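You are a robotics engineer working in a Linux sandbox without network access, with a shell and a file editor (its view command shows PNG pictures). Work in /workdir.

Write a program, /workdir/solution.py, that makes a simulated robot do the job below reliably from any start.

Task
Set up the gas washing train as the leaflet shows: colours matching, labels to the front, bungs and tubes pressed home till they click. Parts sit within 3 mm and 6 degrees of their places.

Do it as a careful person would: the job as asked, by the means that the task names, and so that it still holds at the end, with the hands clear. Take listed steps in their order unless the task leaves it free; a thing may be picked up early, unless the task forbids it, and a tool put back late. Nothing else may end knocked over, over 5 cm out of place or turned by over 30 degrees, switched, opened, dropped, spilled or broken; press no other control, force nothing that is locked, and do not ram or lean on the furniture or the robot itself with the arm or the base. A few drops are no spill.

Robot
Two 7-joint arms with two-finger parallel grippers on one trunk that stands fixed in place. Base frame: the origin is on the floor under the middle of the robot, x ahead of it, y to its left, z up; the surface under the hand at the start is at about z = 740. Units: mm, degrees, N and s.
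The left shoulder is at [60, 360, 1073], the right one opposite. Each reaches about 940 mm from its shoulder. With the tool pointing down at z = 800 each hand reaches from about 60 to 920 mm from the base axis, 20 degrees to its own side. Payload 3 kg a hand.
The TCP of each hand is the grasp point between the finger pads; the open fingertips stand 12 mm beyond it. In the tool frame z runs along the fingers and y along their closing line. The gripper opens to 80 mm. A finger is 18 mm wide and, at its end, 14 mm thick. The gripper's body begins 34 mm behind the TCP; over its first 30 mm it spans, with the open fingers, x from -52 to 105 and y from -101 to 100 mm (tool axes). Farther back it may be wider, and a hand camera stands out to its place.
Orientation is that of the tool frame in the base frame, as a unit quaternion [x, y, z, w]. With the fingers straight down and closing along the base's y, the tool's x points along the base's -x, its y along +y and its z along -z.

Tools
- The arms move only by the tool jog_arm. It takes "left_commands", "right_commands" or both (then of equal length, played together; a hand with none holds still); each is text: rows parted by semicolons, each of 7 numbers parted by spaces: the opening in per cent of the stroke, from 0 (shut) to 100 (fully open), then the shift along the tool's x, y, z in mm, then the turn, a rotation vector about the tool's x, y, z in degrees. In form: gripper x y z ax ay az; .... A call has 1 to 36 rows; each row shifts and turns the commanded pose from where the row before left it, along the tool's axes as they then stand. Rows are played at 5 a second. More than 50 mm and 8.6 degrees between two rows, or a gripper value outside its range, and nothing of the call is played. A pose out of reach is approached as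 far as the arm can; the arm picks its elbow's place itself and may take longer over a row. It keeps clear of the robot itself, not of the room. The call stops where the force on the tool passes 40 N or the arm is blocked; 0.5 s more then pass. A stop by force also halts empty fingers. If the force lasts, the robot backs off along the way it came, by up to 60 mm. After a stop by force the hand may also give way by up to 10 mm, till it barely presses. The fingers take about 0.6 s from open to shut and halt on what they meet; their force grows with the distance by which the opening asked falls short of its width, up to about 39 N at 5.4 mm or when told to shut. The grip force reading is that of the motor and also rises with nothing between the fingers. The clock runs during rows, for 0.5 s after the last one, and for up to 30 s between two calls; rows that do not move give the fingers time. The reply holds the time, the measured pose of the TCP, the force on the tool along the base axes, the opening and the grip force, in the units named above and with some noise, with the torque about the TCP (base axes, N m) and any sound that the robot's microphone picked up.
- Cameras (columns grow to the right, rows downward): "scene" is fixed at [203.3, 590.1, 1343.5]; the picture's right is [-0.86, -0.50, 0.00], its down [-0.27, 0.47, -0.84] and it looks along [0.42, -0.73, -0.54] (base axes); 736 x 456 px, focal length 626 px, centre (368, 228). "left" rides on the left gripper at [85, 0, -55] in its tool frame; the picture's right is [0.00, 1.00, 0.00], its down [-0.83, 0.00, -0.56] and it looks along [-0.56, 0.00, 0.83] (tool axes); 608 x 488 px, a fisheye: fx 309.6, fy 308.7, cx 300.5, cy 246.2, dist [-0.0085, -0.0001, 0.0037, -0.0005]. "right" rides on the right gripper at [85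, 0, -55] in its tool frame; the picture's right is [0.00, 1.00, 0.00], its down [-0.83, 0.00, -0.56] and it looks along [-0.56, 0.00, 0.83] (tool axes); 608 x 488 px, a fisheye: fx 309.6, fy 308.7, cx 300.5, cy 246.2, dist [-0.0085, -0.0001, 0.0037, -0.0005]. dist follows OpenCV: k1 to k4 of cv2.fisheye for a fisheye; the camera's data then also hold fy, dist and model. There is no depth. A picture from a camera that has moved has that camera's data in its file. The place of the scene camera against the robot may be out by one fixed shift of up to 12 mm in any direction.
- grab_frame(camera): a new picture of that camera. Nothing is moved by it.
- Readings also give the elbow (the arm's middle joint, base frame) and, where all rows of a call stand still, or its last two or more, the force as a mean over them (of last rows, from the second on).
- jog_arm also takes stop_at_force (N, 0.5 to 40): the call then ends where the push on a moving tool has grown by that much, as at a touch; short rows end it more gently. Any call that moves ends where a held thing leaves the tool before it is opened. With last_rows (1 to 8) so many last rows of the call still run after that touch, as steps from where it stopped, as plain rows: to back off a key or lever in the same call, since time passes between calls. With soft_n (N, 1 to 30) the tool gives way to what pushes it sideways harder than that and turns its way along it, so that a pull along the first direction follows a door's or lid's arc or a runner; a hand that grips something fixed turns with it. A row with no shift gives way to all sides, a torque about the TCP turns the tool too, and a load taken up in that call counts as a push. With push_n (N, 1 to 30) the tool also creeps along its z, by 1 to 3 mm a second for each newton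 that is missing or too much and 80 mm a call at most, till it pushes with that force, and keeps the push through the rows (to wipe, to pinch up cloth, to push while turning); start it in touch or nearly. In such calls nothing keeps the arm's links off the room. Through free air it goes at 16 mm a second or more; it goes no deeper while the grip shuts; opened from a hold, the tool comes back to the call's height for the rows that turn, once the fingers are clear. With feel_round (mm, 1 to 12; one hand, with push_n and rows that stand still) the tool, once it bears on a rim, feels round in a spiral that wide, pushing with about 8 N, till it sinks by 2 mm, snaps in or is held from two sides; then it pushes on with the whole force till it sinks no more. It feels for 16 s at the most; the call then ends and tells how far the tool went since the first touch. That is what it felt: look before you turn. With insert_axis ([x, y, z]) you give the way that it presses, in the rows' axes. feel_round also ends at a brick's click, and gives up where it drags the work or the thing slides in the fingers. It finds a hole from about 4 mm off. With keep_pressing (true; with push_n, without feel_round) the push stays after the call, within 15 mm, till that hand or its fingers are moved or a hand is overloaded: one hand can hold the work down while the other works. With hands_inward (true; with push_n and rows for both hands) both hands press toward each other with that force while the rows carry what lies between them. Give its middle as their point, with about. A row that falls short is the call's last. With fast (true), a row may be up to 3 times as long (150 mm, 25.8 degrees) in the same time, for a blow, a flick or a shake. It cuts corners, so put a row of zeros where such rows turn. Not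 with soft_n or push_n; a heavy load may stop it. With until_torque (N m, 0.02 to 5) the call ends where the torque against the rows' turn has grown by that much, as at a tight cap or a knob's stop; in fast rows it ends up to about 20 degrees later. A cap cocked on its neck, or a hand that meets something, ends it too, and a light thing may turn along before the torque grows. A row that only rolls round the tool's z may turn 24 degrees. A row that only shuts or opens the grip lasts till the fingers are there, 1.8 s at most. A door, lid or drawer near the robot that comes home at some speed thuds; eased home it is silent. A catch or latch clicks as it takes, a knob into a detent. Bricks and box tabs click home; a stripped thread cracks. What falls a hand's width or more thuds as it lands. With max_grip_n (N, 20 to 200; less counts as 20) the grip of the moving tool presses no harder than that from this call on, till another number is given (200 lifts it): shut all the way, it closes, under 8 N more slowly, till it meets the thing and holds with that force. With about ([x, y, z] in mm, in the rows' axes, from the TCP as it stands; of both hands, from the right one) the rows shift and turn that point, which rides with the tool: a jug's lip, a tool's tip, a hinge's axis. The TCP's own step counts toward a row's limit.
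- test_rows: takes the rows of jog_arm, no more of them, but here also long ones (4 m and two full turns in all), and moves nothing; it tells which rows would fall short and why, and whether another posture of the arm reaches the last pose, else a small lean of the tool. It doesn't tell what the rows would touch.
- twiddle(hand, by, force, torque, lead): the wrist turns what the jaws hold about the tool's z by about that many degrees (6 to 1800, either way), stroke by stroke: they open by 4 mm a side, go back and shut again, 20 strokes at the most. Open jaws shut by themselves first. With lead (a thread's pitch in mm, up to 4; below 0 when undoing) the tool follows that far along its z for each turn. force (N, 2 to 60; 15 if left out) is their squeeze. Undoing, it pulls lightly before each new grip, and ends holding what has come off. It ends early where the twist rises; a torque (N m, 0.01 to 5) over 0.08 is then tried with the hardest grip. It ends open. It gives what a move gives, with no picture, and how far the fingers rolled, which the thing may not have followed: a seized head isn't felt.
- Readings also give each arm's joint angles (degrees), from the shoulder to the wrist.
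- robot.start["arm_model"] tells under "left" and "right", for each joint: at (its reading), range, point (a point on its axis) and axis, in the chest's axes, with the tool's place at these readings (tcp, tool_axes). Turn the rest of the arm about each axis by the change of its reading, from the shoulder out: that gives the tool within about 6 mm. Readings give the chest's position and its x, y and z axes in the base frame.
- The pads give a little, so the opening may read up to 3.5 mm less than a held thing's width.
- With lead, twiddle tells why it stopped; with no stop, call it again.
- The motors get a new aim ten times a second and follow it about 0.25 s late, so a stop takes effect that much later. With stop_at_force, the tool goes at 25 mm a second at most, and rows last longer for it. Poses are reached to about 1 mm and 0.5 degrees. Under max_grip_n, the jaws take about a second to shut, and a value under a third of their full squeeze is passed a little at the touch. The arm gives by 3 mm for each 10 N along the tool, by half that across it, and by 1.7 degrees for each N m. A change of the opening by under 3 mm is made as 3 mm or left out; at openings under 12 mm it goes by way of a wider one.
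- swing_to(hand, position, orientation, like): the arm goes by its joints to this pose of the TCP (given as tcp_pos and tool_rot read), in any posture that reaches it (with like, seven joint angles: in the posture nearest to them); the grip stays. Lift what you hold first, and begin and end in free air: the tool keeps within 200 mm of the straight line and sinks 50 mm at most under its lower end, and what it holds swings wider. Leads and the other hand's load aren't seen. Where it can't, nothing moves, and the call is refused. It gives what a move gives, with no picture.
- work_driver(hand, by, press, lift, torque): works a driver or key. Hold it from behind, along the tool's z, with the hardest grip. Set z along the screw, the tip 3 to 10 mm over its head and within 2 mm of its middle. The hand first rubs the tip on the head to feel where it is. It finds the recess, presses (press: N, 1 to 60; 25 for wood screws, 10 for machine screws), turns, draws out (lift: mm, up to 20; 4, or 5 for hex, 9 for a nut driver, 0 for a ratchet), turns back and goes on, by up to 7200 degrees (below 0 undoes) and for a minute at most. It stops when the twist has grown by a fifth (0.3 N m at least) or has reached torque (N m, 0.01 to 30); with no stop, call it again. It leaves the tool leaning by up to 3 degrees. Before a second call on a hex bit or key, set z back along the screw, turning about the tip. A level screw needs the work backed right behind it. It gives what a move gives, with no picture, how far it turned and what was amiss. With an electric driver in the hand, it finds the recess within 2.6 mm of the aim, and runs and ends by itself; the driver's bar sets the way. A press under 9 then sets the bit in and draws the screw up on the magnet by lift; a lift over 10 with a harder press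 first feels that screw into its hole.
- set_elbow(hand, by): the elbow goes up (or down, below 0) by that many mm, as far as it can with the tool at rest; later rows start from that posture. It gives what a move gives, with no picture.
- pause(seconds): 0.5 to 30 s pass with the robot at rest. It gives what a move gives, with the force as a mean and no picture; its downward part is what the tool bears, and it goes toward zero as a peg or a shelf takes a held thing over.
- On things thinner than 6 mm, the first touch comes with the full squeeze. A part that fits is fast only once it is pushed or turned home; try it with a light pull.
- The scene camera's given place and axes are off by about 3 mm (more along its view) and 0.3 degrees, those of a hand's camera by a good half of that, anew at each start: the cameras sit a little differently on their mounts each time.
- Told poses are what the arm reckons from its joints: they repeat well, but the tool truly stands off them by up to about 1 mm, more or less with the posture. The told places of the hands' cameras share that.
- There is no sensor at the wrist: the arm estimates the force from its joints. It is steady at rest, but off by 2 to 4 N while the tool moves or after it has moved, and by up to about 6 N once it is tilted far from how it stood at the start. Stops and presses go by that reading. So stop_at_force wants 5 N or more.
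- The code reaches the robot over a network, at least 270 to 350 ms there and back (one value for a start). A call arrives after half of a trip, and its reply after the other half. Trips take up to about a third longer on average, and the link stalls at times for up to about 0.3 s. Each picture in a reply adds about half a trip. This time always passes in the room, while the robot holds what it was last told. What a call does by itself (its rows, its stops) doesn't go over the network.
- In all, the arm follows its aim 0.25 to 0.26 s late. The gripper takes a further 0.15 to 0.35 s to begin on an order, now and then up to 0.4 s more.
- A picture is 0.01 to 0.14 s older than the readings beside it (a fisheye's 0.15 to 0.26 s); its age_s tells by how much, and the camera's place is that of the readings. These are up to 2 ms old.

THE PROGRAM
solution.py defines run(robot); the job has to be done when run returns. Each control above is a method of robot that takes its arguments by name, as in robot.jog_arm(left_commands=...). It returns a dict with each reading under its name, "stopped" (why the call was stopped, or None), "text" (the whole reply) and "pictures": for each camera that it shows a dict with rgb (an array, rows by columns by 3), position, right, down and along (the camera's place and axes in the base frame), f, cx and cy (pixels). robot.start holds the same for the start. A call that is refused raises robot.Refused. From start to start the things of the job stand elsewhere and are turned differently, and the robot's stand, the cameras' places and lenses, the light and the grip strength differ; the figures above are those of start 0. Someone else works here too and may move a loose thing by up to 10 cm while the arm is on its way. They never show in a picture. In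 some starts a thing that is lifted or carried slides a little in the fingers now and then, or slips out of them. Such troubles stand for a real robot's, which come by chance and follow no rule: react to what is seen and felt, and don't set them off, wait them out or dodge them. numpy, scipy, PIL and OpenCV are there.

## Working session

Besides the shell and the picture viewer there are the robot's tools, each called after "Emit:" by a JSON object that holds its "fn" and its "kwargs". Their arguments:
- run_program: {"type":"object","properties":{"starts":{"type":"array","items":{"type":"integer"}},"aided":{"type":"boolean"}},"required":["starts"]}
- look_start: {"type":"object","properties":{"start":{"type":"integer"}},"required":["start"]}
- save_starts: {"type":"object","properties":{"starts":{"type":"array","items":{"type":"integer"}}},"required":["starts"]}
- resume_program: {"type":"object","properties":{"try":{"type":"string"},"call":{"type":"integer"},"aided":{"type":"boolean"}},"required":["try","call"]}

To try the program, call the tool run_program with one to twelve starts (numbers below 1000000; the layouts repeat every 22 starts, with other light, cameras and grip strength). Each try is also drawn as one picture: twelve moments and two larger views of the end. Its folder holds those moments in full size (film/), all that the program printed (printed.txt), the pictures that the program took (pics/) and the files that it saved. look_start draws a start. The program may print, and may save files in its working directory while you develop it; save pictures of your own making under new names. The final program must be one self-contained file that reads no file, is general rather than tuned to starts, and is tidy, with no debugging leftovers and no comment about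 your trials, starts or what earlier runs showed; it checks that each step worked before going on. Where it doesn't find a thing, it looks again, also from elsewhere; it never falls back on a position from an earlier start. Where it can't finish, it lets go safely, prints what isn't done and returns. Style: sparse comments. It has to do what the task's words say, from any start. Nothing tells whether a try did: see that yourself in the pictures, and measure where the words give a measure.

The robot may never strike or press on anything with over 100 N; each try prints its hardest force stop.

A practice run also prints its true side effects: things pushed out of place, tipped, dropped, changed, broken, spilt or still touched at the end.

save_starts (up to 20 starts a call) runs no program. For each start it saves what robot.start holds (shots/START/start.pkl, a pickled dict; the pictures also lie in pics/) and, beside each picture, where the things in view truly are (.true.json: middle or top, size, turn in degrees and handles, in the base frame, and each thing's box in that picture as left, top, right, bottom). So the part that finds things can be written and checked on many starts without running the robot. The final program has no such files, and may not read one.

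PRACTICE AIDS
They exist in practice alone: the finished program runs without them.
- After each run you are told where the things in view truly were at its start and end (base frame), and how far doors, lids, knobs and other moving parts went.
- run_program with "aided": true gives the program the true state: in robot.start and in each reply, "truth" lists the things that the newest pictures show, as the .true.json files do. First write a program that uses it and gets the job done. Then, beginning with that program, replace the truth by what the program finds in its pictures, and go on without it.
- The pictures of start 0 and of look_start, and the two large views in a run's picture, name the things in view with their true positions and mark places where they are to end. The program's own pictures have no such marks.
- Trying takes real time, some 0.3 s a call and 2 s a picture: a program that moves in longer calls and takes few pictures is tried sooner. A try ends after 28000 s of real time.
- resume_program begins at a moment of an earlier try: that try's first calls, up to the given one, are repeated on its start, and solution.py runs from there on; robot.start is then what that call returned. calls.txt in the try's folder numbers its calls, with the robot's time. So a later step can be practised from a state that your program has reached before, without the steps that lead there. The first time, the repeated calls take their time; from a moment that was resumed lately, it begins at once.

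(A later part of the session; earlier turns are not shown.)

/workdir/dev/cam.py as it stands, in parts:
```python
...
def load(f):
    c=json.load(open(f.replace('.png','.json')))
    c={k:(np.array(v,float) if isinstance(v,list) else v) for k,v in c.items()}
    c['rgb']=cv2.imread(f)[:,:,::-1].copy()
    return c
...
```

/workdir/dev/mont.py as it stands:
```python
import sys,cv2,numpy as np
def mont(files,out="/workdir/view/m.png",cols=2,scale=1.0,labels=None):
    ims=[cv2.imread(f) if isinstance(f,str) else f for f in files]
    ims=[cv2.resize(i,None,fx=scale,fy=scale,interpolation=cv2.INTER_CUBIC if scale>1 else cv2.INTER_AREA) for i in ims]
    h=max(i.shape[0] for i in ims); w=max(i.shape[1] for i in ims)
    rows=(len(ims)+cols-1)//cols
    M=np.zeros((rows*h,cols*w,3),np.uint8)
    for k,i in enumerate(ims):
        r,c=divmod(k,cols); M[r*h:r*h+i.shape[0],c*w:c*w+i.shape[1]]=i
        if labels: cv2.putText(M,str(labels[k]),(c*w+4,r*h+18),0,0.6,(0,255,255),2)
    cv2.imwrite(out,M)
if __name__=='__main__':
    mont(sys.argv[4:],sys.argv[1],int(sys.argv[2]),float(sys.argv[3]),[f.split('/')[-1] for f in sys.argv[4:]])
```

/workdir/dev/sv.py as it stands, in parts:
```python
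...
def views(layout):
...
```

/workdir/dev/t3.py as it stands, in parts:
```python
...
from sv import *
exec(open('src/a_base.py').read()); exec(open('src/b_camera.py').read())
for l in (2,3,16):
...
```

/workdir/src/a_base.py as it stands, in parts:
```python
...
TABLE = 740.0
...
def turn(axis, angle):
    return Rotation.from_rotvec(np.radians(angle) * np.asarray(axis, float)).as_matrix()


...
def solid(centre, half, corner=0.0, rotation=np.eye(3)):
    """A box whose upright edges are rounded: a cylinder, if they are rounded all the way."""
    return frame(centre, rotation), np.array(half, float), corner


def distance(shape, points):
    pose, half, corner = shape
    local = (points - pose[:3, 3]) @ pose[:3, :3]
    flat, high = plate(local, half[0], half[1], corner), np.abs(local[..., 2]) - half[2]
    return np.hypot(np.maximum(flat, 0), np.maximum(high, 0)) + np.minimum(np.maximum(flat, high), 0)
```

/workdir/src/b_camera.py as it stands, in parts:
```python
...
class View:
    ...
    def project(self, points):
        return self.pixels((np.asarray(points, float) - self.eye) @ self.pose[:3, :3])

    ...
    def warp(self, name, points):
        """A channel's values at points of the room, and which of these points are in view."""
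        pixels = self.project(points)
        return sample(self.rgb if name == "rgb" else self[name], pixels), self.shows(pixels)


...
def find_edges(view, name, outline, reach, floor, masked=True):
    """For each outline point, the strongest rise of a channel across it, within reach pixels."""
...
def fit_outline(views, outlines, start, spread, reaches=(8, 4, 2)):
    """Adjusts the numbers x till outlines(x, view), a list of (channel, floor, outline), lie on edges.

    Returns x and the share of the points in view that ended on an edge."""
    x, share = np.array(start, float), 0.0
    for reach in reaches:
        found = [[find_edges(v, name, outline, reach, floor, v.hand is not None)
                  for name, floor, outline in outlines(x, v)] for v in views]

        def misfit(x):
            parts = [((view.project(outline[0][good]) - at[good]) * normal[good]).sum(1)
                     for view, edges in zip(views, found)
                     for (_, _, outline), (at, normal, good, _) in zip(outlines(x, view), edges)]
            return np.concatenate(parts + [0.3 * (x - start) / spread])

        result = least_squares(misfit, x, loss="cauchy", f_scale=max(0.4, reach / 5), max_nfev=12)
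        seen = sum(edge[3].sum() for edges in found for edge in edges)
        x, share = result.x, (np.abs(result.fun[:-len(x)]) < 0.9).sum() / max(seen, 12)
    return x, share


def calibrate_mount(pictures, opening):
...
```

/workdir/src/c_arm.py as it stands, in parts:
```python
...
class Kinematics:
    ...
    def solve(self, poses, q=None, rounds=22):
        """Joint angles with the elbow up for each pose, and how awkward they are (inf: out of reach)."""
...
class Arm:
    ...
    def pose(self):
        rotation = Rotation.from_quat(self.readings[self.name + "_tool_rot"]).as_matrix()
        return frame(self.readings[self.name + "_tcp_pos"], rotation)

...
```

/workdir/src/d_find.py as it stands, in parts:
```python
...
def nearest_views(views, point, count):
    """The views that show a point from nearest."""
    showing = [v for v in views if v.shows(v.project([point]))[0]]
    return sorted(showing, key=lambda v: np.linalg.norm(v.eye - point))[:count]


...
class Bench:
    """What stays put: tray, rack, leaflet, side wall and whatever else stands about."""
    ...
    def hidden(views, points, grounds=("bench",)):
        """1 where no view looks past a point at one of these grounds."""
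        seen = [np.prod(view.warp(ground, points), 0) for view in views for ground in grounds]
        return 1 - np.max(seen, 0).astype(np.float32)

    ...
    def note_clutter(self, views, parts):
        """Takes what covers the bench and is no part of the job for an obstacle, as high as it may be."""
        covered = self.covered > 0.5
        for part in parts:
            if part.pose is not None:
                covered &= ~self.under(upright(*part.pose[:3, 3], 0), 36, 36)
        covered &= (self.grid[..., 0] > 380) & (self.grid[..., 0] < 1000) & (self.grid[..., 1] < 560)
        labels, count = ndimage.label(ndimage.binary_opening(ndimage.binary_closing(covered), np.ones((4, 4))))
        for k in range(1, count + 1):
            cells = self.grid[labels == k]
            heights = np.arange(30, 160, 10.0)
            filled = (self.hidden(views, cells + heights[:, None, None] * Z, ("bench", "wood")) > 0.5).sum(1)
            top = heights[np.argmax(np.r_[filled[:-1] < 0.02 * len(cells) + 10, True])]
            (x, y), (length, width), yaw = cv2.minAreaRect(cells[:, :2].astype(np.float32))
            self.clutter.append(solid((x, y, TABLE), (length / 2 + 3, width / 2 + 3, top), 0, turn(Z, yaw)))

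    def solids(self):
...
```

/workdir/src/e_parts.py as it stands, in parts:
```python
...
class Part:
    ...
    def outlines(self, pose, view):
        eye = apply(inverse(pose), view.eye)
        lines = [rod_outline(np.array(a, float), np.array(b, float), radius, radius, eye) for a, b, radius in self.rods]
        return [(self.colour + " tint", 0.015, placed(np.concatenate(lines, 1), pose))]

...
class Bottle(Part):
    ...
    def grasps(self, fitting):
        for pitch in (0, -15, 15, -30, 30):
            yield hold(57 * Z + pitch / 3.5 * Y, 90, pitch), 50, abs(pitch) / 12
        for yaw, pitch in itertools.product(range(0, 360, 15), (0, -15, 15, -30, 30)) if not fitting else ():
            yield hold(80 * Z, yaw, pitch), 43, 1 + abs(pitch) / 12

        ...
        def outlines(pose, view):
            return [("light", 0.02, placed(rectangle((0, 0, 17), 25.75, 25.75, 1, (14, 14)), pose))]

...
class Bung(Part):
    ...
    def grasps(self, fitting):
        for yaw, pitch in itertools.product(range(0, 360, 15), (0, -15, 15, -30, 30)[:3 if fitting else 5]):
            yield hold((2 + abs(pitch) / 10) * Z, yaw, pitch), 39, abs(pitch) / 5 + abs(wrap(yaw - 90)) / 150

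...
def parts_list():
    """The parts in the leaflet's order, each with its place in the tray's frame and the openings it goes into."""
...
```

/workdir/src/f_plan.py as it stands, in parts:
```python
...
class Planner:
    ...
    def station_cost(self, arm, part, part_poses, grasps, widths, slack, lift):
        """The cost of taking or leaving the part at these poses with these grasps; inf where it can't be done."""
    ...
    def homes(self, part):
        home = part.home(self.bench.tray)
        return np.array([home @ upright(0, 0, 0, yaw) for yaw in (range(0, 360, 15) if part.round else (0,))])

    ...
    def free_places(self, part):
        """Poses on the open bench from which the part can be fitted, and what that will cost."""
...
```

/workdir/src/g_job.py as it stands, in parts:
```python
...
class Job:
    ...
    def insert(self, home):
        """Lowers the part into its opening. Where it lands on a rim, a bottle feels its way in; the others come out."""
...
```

```bash
cd /workdir && export OMP_NUM_THREADS=1 OPENBLAS_NUM_THREADS=1; cat > dev/st.py <<'E'
import sys,pickle,glob; sys.path.insert(0,'/workdir/dev')
from sv import *
np.set_printoptions(precision=1,suppress=True,linewidth=150)
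def state(run,n):
    S=pickle.loads(pickle.load(open(glob.glob(f'/workdir/runs/{run}*')[0]+'/states.pkl','rb'))[n])
    b=Bench.__new__(Bench); b.__dict__=S['bench']; parts=parts_list()
    for p,s in zip(parts,S['parts']): p.pose,p.done,p.shifts=s
    arms=[]
    for d in S['arms']:
        a=Arm.__new__(Arm); a.__dict__=dict(d,readings=S['readings']); k=Kinematics.__new__(Kinematics); k.__dict__=a.kinematics; a.kinematics=k; arms.append(a)
    return Planner(arms,b,parts)
E
cat > dev/t18.py <<'E'
from st import *
P=state('019',106); p=P.parts[2]
print([ (s[0][:3,3],s[1]) for s in P.bench.clutter]); print(p.pose)
g,w,c=next(p.grasps(True))
for a in P.arms:
    print(P.station_cost(a,p,p.pose,g,w,8,30),P.station_cost(a,p,P.homes(p),g,w,8,32), a.kinematics.solve([p.pose@g]))
print(P.free_places(p)[1])
E
python3 dev/t18.py
```

```text
[(array([681. , 514.5, 740. ]), array([ 46.5,  66. , 150. ])), (array([813. , 517.5, 740. ]), array([43.5, 39. , 60. ])), (array([ 957., -468.,  740.]), array([27., 42., 50.])), (array([ 975., -324.,  740.]), array([ 51.,  27., 150.]))]
[[ -1.   -0.3   0.  575.8]
 [  0.3  -1.    0.  378.6]
 [  0.    0.    1.  740. ]
 [  0.    0.    0.    1. ]]
[inf] [3.2] (array([[  -2. ,   24.3,    0. ,  133.1,    0. ,   22.5, -107.5]]), array([0.]))
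[inf] [3.2] (array([[  54.9,   94. ,    0. ,   30. ,    0.2,  161. , -199.3]]), array([inf]))
[3.2 3.2 3.2 3.2 3.2 3.2 3.2 3.2 3.2 3.2 3.3 3.3 3.3 3.3 3.3 3.3 3.3 3.3 3.3 3.3]
```

```bash
cd /workdir && export OMP_NUM_THREADS=1 OPENBLAS_NUM_THREADS=1; cat dev/t9.py; cat > dev/t19.py <<'E'
from st import *
for l in range(22):
    d,poses=pickle.load(open(f'/workdir/dev/cache/w{l}.pkl','rb'))
    print(l,' '.join(f'({s[0][0,3]:.0f},{s[0][1,3]:.0f} {s[1][0]:.0f}x{s[1][1]:.0f} h{s[1][2]:.0f})' for s in d['clutter']))
E
python3 dev/t19.py
```

```text
import sys,time,pickle; sys.path.insert(0,'dev')
from sv import *
NAMES={'red bottle':'generator bottle','blue bottle':'wash bottle','yellow bottle':'trap bottle'}
def true_pose(n,T):
    t=T[NAMES.get(n,n)]; c=np.array(t['centre'],float)
    if 'bottle' in n: return upright(*(c-42*Z),t['yaw'])
    if 'bung' in n: return upright(*(c+13*Z),t['yaw'])
    if 'link' in n: return upright(*(c+51*Z),t['yaw'])
    if 'drying' in n: return upright(*(c-22*Z),t['yaw'])
if __name__=='__main__':
  E={}
  for l in map(int,sys.argv[1:]):
    vs,T=views(l); t0=time.time(); b=Bench(vs); line=f'{l:2d}'; parts=parts_list()
    for p in parts:
        p.pose=pose=p.find(vs,b)
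        if pose is None: line+=f' | {p.name} NONE {getattr(p,"dbg","")}'; continue
        if 'funnel' in p.name:
            t=T[p.name]; pass
        else:
            tp=true_pose(p.name,T); e=np.r_[(pose-tp)[:2,3],wrap(bearing(pose[:,0])-bearing(tp[:,0]))]
            E.setdefault(type(p).__name__,[]).append(e)
            if 'link' in p.name: line+=f' L{p.dbg:.2f}'
            if np.abs(e[:2]).max()>2.5 or abs(e[2])>5: line+=f" | {p.name} {e.round(1)}"
    b.note_clutter(vs,parts)
    line+=' clutter '+' '.join(f'{c[1][2]:.0f}' for c in b.clutter)
    pickle.dump((b.__dict__,[p.pose for p in parts]),open(f'dev/cache/w{l}.pkl','wb'))
    print(line,f't{time.time()-t0:.0f}',flush=True)
  for k,e in E.items(): print(k,'med',np.median(e,0).round(2),'mad',(1.48*np.median(np.abs(e-np.median(e,0)),0)).round(2))
0 (684,466 94x66 h100) (810,468 87x39 h150) (948,538 22x54 h150) (960,-584 40x42 h150) (978,-426 48x24 h50)
1 (684,490 70x66 h150) (810,494 67x39 h150) (962,-536 40x40 h150) (981,-378 48x21 h150)
2 (736,518 44x68 h150) (864,519 42x42 h70) (986,-462 21x16 h150)
3 (684,518 66x43 h150) (810,520 40x39 h150) (838,494 14x10 h30) (958,-467 23x42 h50) (982,-324 48x20 h150)
4 (634,490 70x64 h100) (762,494 68x39 h60) (936,-537 39x66 h150) (959,-381 50x50 h150)
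5 (735,490 70x66 h110) (862,494 68x40 h50) (986,-516 18x16 h50)
6 (684,516 45x66 h150) (813,518 44x39 h150) (960,-471 27x42 h50) (978,-326 50x24 h150)
7 (633,490 70x66 h100) (764,495 66x40 h50) (933,-537 42x69 h150) (958,-384 46x52 h50)
8 (633,494 68x66 h90) (764,495 66x40 h150) (934,-537 42x68 h150) (954,-384 51x48 h150)
9 (736,514 46x68 h150) (864,518 44x42 h60) (984,-465 21x18 h50)
10 (633,490 70x66 h100) (764,498 63x40 h60) (934,-540 39x68 h150) (956,-385 46x53 h50)
11 (631,495 64x66 h100) (765,495 66x42 h150) (934,-537 42x68 h150) (955,-383 51x52 h150)
12 (633,489 66x72 h100) (765,492 69x42 h150) (933,-536 40x69 h150) (956,-384 49x54 h50)
13 (634,514 64x46 h150) (764,518 44x40 h60) (934,-471 26x71 h150) (960,-338 42x50 h50)
14 (632,516 45x64 h150) (764,518 44x40 h150) (931,-471 29x63 h150) (962,-330 51x50 h150) (993,-482 8x9 h30)
15 (631,490 64x70 h90) (764,501 60x44 h150) (752,440 10x8 h30) (934,-532 44x68 h150) (956,-380 54x51 h50)
16 (682,514 64x46 h150) (812,518 44x40 h150) (960,-468 27x42 h150) (978,-324 51x24 h50)
17 (686,516 45x68 h150) (814,518 44x40 h150) (961,-471 27x44 h50) (976,-327 48x26 h150)
18 (632,518 44x64 h150) (764,519 42x40 h60) (931,-468 32x70 h150) (958,-330 50x52 h50) (990,-478 10x12 h40)
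19 (632,465 96x64 h110) (765,465 90x42 h150) (922,532 28x80 h150) (934,-583 39x74 h150) (956,-433 51x56 h150)
20 (681,514 66x46 h150) (812,518 44x40 h150) (960,-470 28x42 h150) (978,-324 51x24 h50)
21 (684,516 66x45 h150) (812,525 36x38 h150) (958,-469 22x41 h50) (978,-327 45x24 h150)
```

```bash
cd /workdir && export OMP_NUM_THREADS=1 OPENBLAS_NUM_THREADS=1; cat > dev/t19.py <<'E'
from st import *
for l in (0,1,4,11,19,21):
    d,poses=pickle.load(open(f'/workdir/dev/cache/w{l}.pkl','rb')); vs,T=views(l)
    for s in d['clutter']:
        cells=d['grid'][(distance(s,d['grid'])<-3)&(d['covered']>0.5)]
        H=np.arange(0,160,10.0); pts=cells+H[:,None,None]*Z
        near=nearest_views(vs,s[0][:3,3],5)
        col=[];sh=[]
        for v in near:
            c,ok=v.warp('rgb',pts); col.append(np.log(c+12)); sh.append(ok)
        col=np.array(col); sh=np.array(sh)[...,None]
        m=(col*sh).sum(0)/np.maximum(sh.sum(0),1); dev=(np.abs(col-m)*sh).max((0,3))
        hid=Bench.hidden(vs,pts,('bench','wood'))>0.5
        print(l,s[0][:2,3].round(),len(near),len(cells),((dev<0.25)&hid).sum(1))
E
python3 dev/t19.py
```

```text
0 [684. 466.] 5 2491 [  1  10  86 261 332 125  50  43  44  43  13   0   7   0   8 160]
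0 [810. 468.] 5 1286 [ 75 150 284 246  80  34  17  43  88 166 202 271 351 479 579 762]
0 [948. 538.] 5 402 [ 38  60  65  72  65  66  73  69 103 186 153 157 278 327 399 402]
0 [ 960. -584.] 5 524 [481 491 404 294 139 202 337 395 466 524 524 524 524 524 524 524]
0 [ 978. -426.] 5 382 [ 54 221 279 212  75   2   0   0   0   8  26 108 243 299 340 375]
1 [684. 490.] 5 1831 [  2  11 102 292 283 123  40  28  36  54  38  39  22   7   7 157]
1 [810. 494.] 5 966 [ 47 173 340 245 101  16  13  15  39  61  91 130 137 206 465 726]
1 [ 962. -536.] 5 532 [240 311 279 171  78 156 241 236 308 417 506 532 532 532 532 532]
1 [ 981. -378.] 5 335 [175 275 238 166  58  17   0   0   0   2  10  13  89 198 294 334]
4 [634. 490.] 5 1756 [  0   3  93 279 242  77  33  18  13   5   8  35  24  22  25  22]
4 [762. 494.] 5 832 [ 94 186 294 243 117  48  12  18  32  54  83 101 182 241 228 307]
4 [ 936. -537.] 5 793 [531 477 380 302 120 320 428 457 568 669 737 769 793 793 793 793]
4 [ 959. -381.] 5 904 [481 681 667 425 256  86  62  81  66  11  18  85 289 417 469 534]
11 [631. 495.] 5 1637 [  0   2  65 265 254  95  39  19   3   7   0  29  24  16  29  33]
11 [765. 495.] 5 1036 [ 81 191 288 265 138  49   1   2  33  49 101 103 177 251 251 334]
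11 [ 934. -537.] 5 898 [595 541 418 284 198 286 406 350 467 615 736 815 869 898 898 898]
11 [ 955. -383.] 5 982 [580 703 700 365 140  15   0   0   0   0  10 103 257 394 506 607]
19 [632. 465.] 5 2475 [  2  28 143 339 276  75  19  45  73  85  73  45   2   1   2  42]
19 [765. 465.] 5 1403 [102 209 338 286 150  59  11  22  49  90 155 202 272 409 483 525]
19 [922. 532.] 5 841 [152 141 134 118 117 137 158 186 229 350 477 521 560 718 800 841]
19 [ 934. -583.] 5 965 [888 801 666 501 329 419 588 727 808 909 965 965 965 965 965 965]
19 [ 956. -433.] 5 1098 [624 783 615 357 127  17   0   1   0  60 229 474 691 774 841 946]
21 [684. 516.] 5 1070 [  0  12  82 229 221  99  58  18  13  33  60  55  43  35  24  97]
21 [812. 525.] 5 418 [  0   1 125 151 115  21   5  11   6  18  56 113 105 136 259 319]
21 [ 958. -469.] 5 242 [  8  41  59  52  33   4  13   1   0  13  62 134 171 208 222 241]
21 [ 978. -327.] 5 349 [171 264 276 203  94  27   0   0   0   0   2   4  48 170 249 314]
```

```bash
cd /workdir && export OMP_NUM_THREADS=1 OPENBLAS_NUM_THREADS=1; python3 - <<'E'
p='src/d_find.py'; s=open(p).read()
old=s[s.index("            heights = np.arange(30, 160, 10.0)"):s.index("            (x, y), (length, width), yaw = cv2.minAreaRect")]
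s=s.replace(old,"")
s=s.replace('''            self.clutter.append(solid((x, y, TABLE), (length / 2 + 3, width / 2 + 3, top), 0, turn(Z, yaw)))
''','''            half = (length / 2 + 3, width / 2 + 3, self.height(views, cells))
            self.clutter.append(solid((x, y, TABLE), half, 0, turn(Z, yaw)))

    def height(self, views, cells):
        """The height over these cells at which the views stop agreeing on what they see there."""
        heights = np.arange(0, 160, 10.0)
        points = cells + heights[:, None, None] * Z
        colours, seen = map(np.array, zip(*(view.warp("rgb", points) for view in nearest_views(views, cells.mean(0), 5))))
        colours = np.ma.array(np.log(colours + 12), mask=np.repeat(~seen[..., None], 3, -1))
        agreed = np.abs(colours - colours.mean(0)).max((0, 3)).filled(0) < 0.25
        count = (agreed & (self.hidden(views, points, ("bench", "wood")) > 0.5)).sum(1)
        return heights[np.argmax(np.r_[(count < 0.3 * np.maximum.accumulate(count))[:-1], True])] + 5
''')
s=s.replace('''"""Takes what covers the bench and is no part of the job for an obstacle, as high as it may be."""''','''"""Takes what covers the bench and is no part of the job for an obstacle."""''')
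open(p,'w').write(s)
p='src/b_camera.py'; s=open(p).read()
old=s[s.index("        def misfit(x):"):s.index("    return x, share\n")]
new='''        def misfit(x):
            return np.concatenate([((view.project(outline[0][good]) - at[good]) * normal[good]).sum(1)
                                   for view, edges in zip(views, found)
                                   for (_, _, outline), (at, normal, good, _) in zip(outlines(x, view), edges)] + [[]])

        def robust(x, scale=max(0.4, reach / 5)):
            pixels = misfit(x) / scale
            return np.r_[np.sign(pixels) * scale * np.sqrt(np.log1p(pixels ** 2)), 0.3 * (x - start) / spread]

        x = least_squares(robust, x, max_nfev=12).x
        share = (np.abs(misfit(x)) < 0.9).sum() / max(sum(edge[3].sum() for edges in found for edge in edges), 12)
'''
s=s.replace(old,new)
open(p,'w').write(s)
E
sed -i "s/ if 'link' in p.name: line+=f' L{p.dbg:.2f}'/ pass/" dev/t9.py
(python3 dev/t9.py 0 1 2 3 4 5 6 7 8 9 10 > /tmp/a.txt 2>&1 &  python3 dev/t9.py 11 12 13 14 15 16 17 18 19 20 21 > /tmp/b.txt 2>&1; wait); cat /tmp/a.txt /tmp/b.txt; cat dev/t13.py
```

```text
 0 clutter 65 45 155 45 45 t8
 1 clutter 65 45 45 25 45 t8
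 2 clutter 65 55 55 t7
 3 clutter 65 15 155 55 55 t8
 4 clutter 55 55 45 55 35 t8
 5 clutter 65 55 55 t8
 6 clutter 65 55 55 45 t7
 7 clutter 65 55 155 45 35 t7
 8 clutter 55 55 45 45 35 t7
 9 | blue link tube [-0.6 -2.6 -1.6] clutter 65 55 55 t7
10 clutter 65 55 45 45 t7
Bottle med [-0.31 -0.04 -0.16] mad [0.5  0.87 1.77]
Bung med [-0.33 -0.08 -0.05] mad [0.79 0.54 1.03]
Link med [-0.2  -0.1   0.34] mad [1.03 0.54 0.55]
DryingTube med [-0.39  0.15  0.06] mad [0.68 1.01 0.21]
11 clutter 65 55 155 45 t8
12 clutter 55 55 155 45 t8
13 | red bottle [-0.6  0.2  6.3] | yellow bottle [-1.5 -0.9 10.2] clutter 65 55 55 45 35 t8
14 clutter 65 65 55 45 155 t8
15 clutter 65 55 155 155 45 25 t8
16 clutter 65 15 45 45 t7
17 clutter 75 55 55 45 t8
18 | drying tube [-0.3  3.7  0.2] clutter 65 65 55 45 45 t7
19 clutter 55 55 155 155 45 t8
20 clutter 65 65 55 45 t8
21 | red bottle [ -0.6  -0.3 -11.1] | yellow bottle [ 1.  -1.2  5. ] clutter 65 55 55 55 t7
Bottle med [-0.1  -0.15  0.33] mad [0.79 0.72 1.16]
Bung med [ 0.29 -0.07  0.01] mad [0.62 0.78 1.19]
Link med [ 0.34 -0.36  0.14] mad [1.02 0.84 0.7 ]
DryingTube med [ 0.06  0.07 -0.08] mad [0.62 1.44 0.46]
import sys,time,pickle; sys.path.insert(0,'dev')
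from t12 import *
def topmap(P,l,s=0.62):
    xs=np.arange(1080,380,-1/s); ys=np.arange(430,-480,-1/s); im=np.full((len(xs),len(ys),3),255,np.uint8)
    for z in range(742,1000,8):
        g=floor_grid(xs,ys,z)
        for sh in P.fixed: im[distance(sh,g)<0]=max(40,220-(z-740)*0.8)
        for p in P.parts:
            for sh in p.solids_at(p.pose): im[distance(sh,g)<1.5]={'red':(0,0,255),'blue':(255,80,0),'yellow':(0,200,255),'white':(0,160,0)}[p.colour]
    for p in P.parts[:3]:
        a=apply(p.pose,(0,-32,0)); cv2.circle(im,(int((430-a[1])*s),int((1080-a[0])*s)),4,(0,0,0),-1)
    for x in range(400,1100,100): cv2.putText(im,str(x),(0,int((1080-x)*s)),0,0.4,(0,0,0))
    for y in range(-400,500,200): cv2.putText(im,str(y),(int((430-y)*s),len(xs)-3),0,0.4,(0,0,0))
    return im
if __name__=='__main__':
    L=list(map(int,sys.argv[1:]))
    mont([topmap(world(l),l) for l in L],'view/m.png',cols=3,labels=L)
```

```bash
cd /workdir && export OMP_NUM_THREADS=1 OPENBLAS_NUM_THREADS=1; python3 - <<'E'
p='src/b_camera.py'; s=open(p).read()
old=s[s.index("    x, share = np.array(start, float), 0.0"):s.index("    return x, share\n")]
new='''    def forgive_strays(z):
        on_edge = np.arange(len(z)) < len(z) - len(start)
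        return np.where(on_edge, [np.log1p(z), 1 / (1 + z), -1 / (1 + z) ** 2], [z, 1 + 0 * z, 0 * z])

    x, share = np.array(start, float), 0.0
    for reach in reaches:
        found = [[find_edges(v, name, outline, reach, floor, v.hand is not None)
                  for name, floor, outline in outlines(x, v)] for v in views]

        def misfit(x):
            parts = [((view.project(outline[0][good]) - at[good]) * normal[good]).sum(1)
                     for view, edges in zip(views, found)
                     for (_, _, outline), (at, normal, good, _) in zip(outlines(x, view), edges)]
            return np.concatenate(parts + [0.3 * (x - start) / spread])

        result = least_squares(misfit, x, loss=forgive_strays, f_scale=max(0.4, reach / 5), max_nfev=12)
        seen = sum(edge[3].sum() for edges in found for edge in edges)
        x, share = result.x, (np.abs(result.fun[:-len(x)]) < 0.9).sum() / max(seen, 12)
'''
s=s.replace(old,new)
open(p,'w').write(s)
E
(python3 dev/t9.py 0 1 2 3 4 5 6 7 8 9 10 > /tmp/a.txt 2>&1 &  python3 dev/t9.py 11 12 13 14 15 16 17 18 19 20 21 > /tmp/b.txt 2>&1; wait); cat /tmp/a.txt /tmp/b.txt | grep "|\|med"; python3 dev/t13.py 1 11 13 16 17 20 18 8 0
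```

```text
 9 | blue link tube [-0.6 -2.6 -1.6] clutter 65 55 55 t6
Bottle med [-0.31 -0.04 -0.22] mad [0.5  0.8  1.66]
Bung med [-0.33 -0.08 -0.04] mad [0.79 0.55 1.05]
Link med [-0.19 -0.11  0.33] mad [1.02 0.47 0.53]
DryingTube med [-0.4   0.15  0.07] mad [0.68 0.98 0.23]
13 | red bottle [-0.6  0.2  6.3] | yellow bottle [-1.5 -0.9 10.4] clutter 65 55 55 45 35 t7
18 | drying tube [-0.3  3.7  0.2] clutter 65 65 55 45 45 t7
21 | red bottle [ -0.6  -0.3 -11.3] | yellow bottle [ 1.  -1.2  5. ] clutter 65 55 55 55 t7
Bottle med [-0.1  -0.14  0.26] mad [0.76 0.72 1.06]
Bung med [ 0.29 -0.07  0.02] mad [0.63 0.79 1.21]
Link med [ 0.33 -0.4   0.13] mad [1.02 0.92 0.69]
DryingTube med [ 0.05  0.08 -0.08] mad [0.63 1.23 0.44]
```

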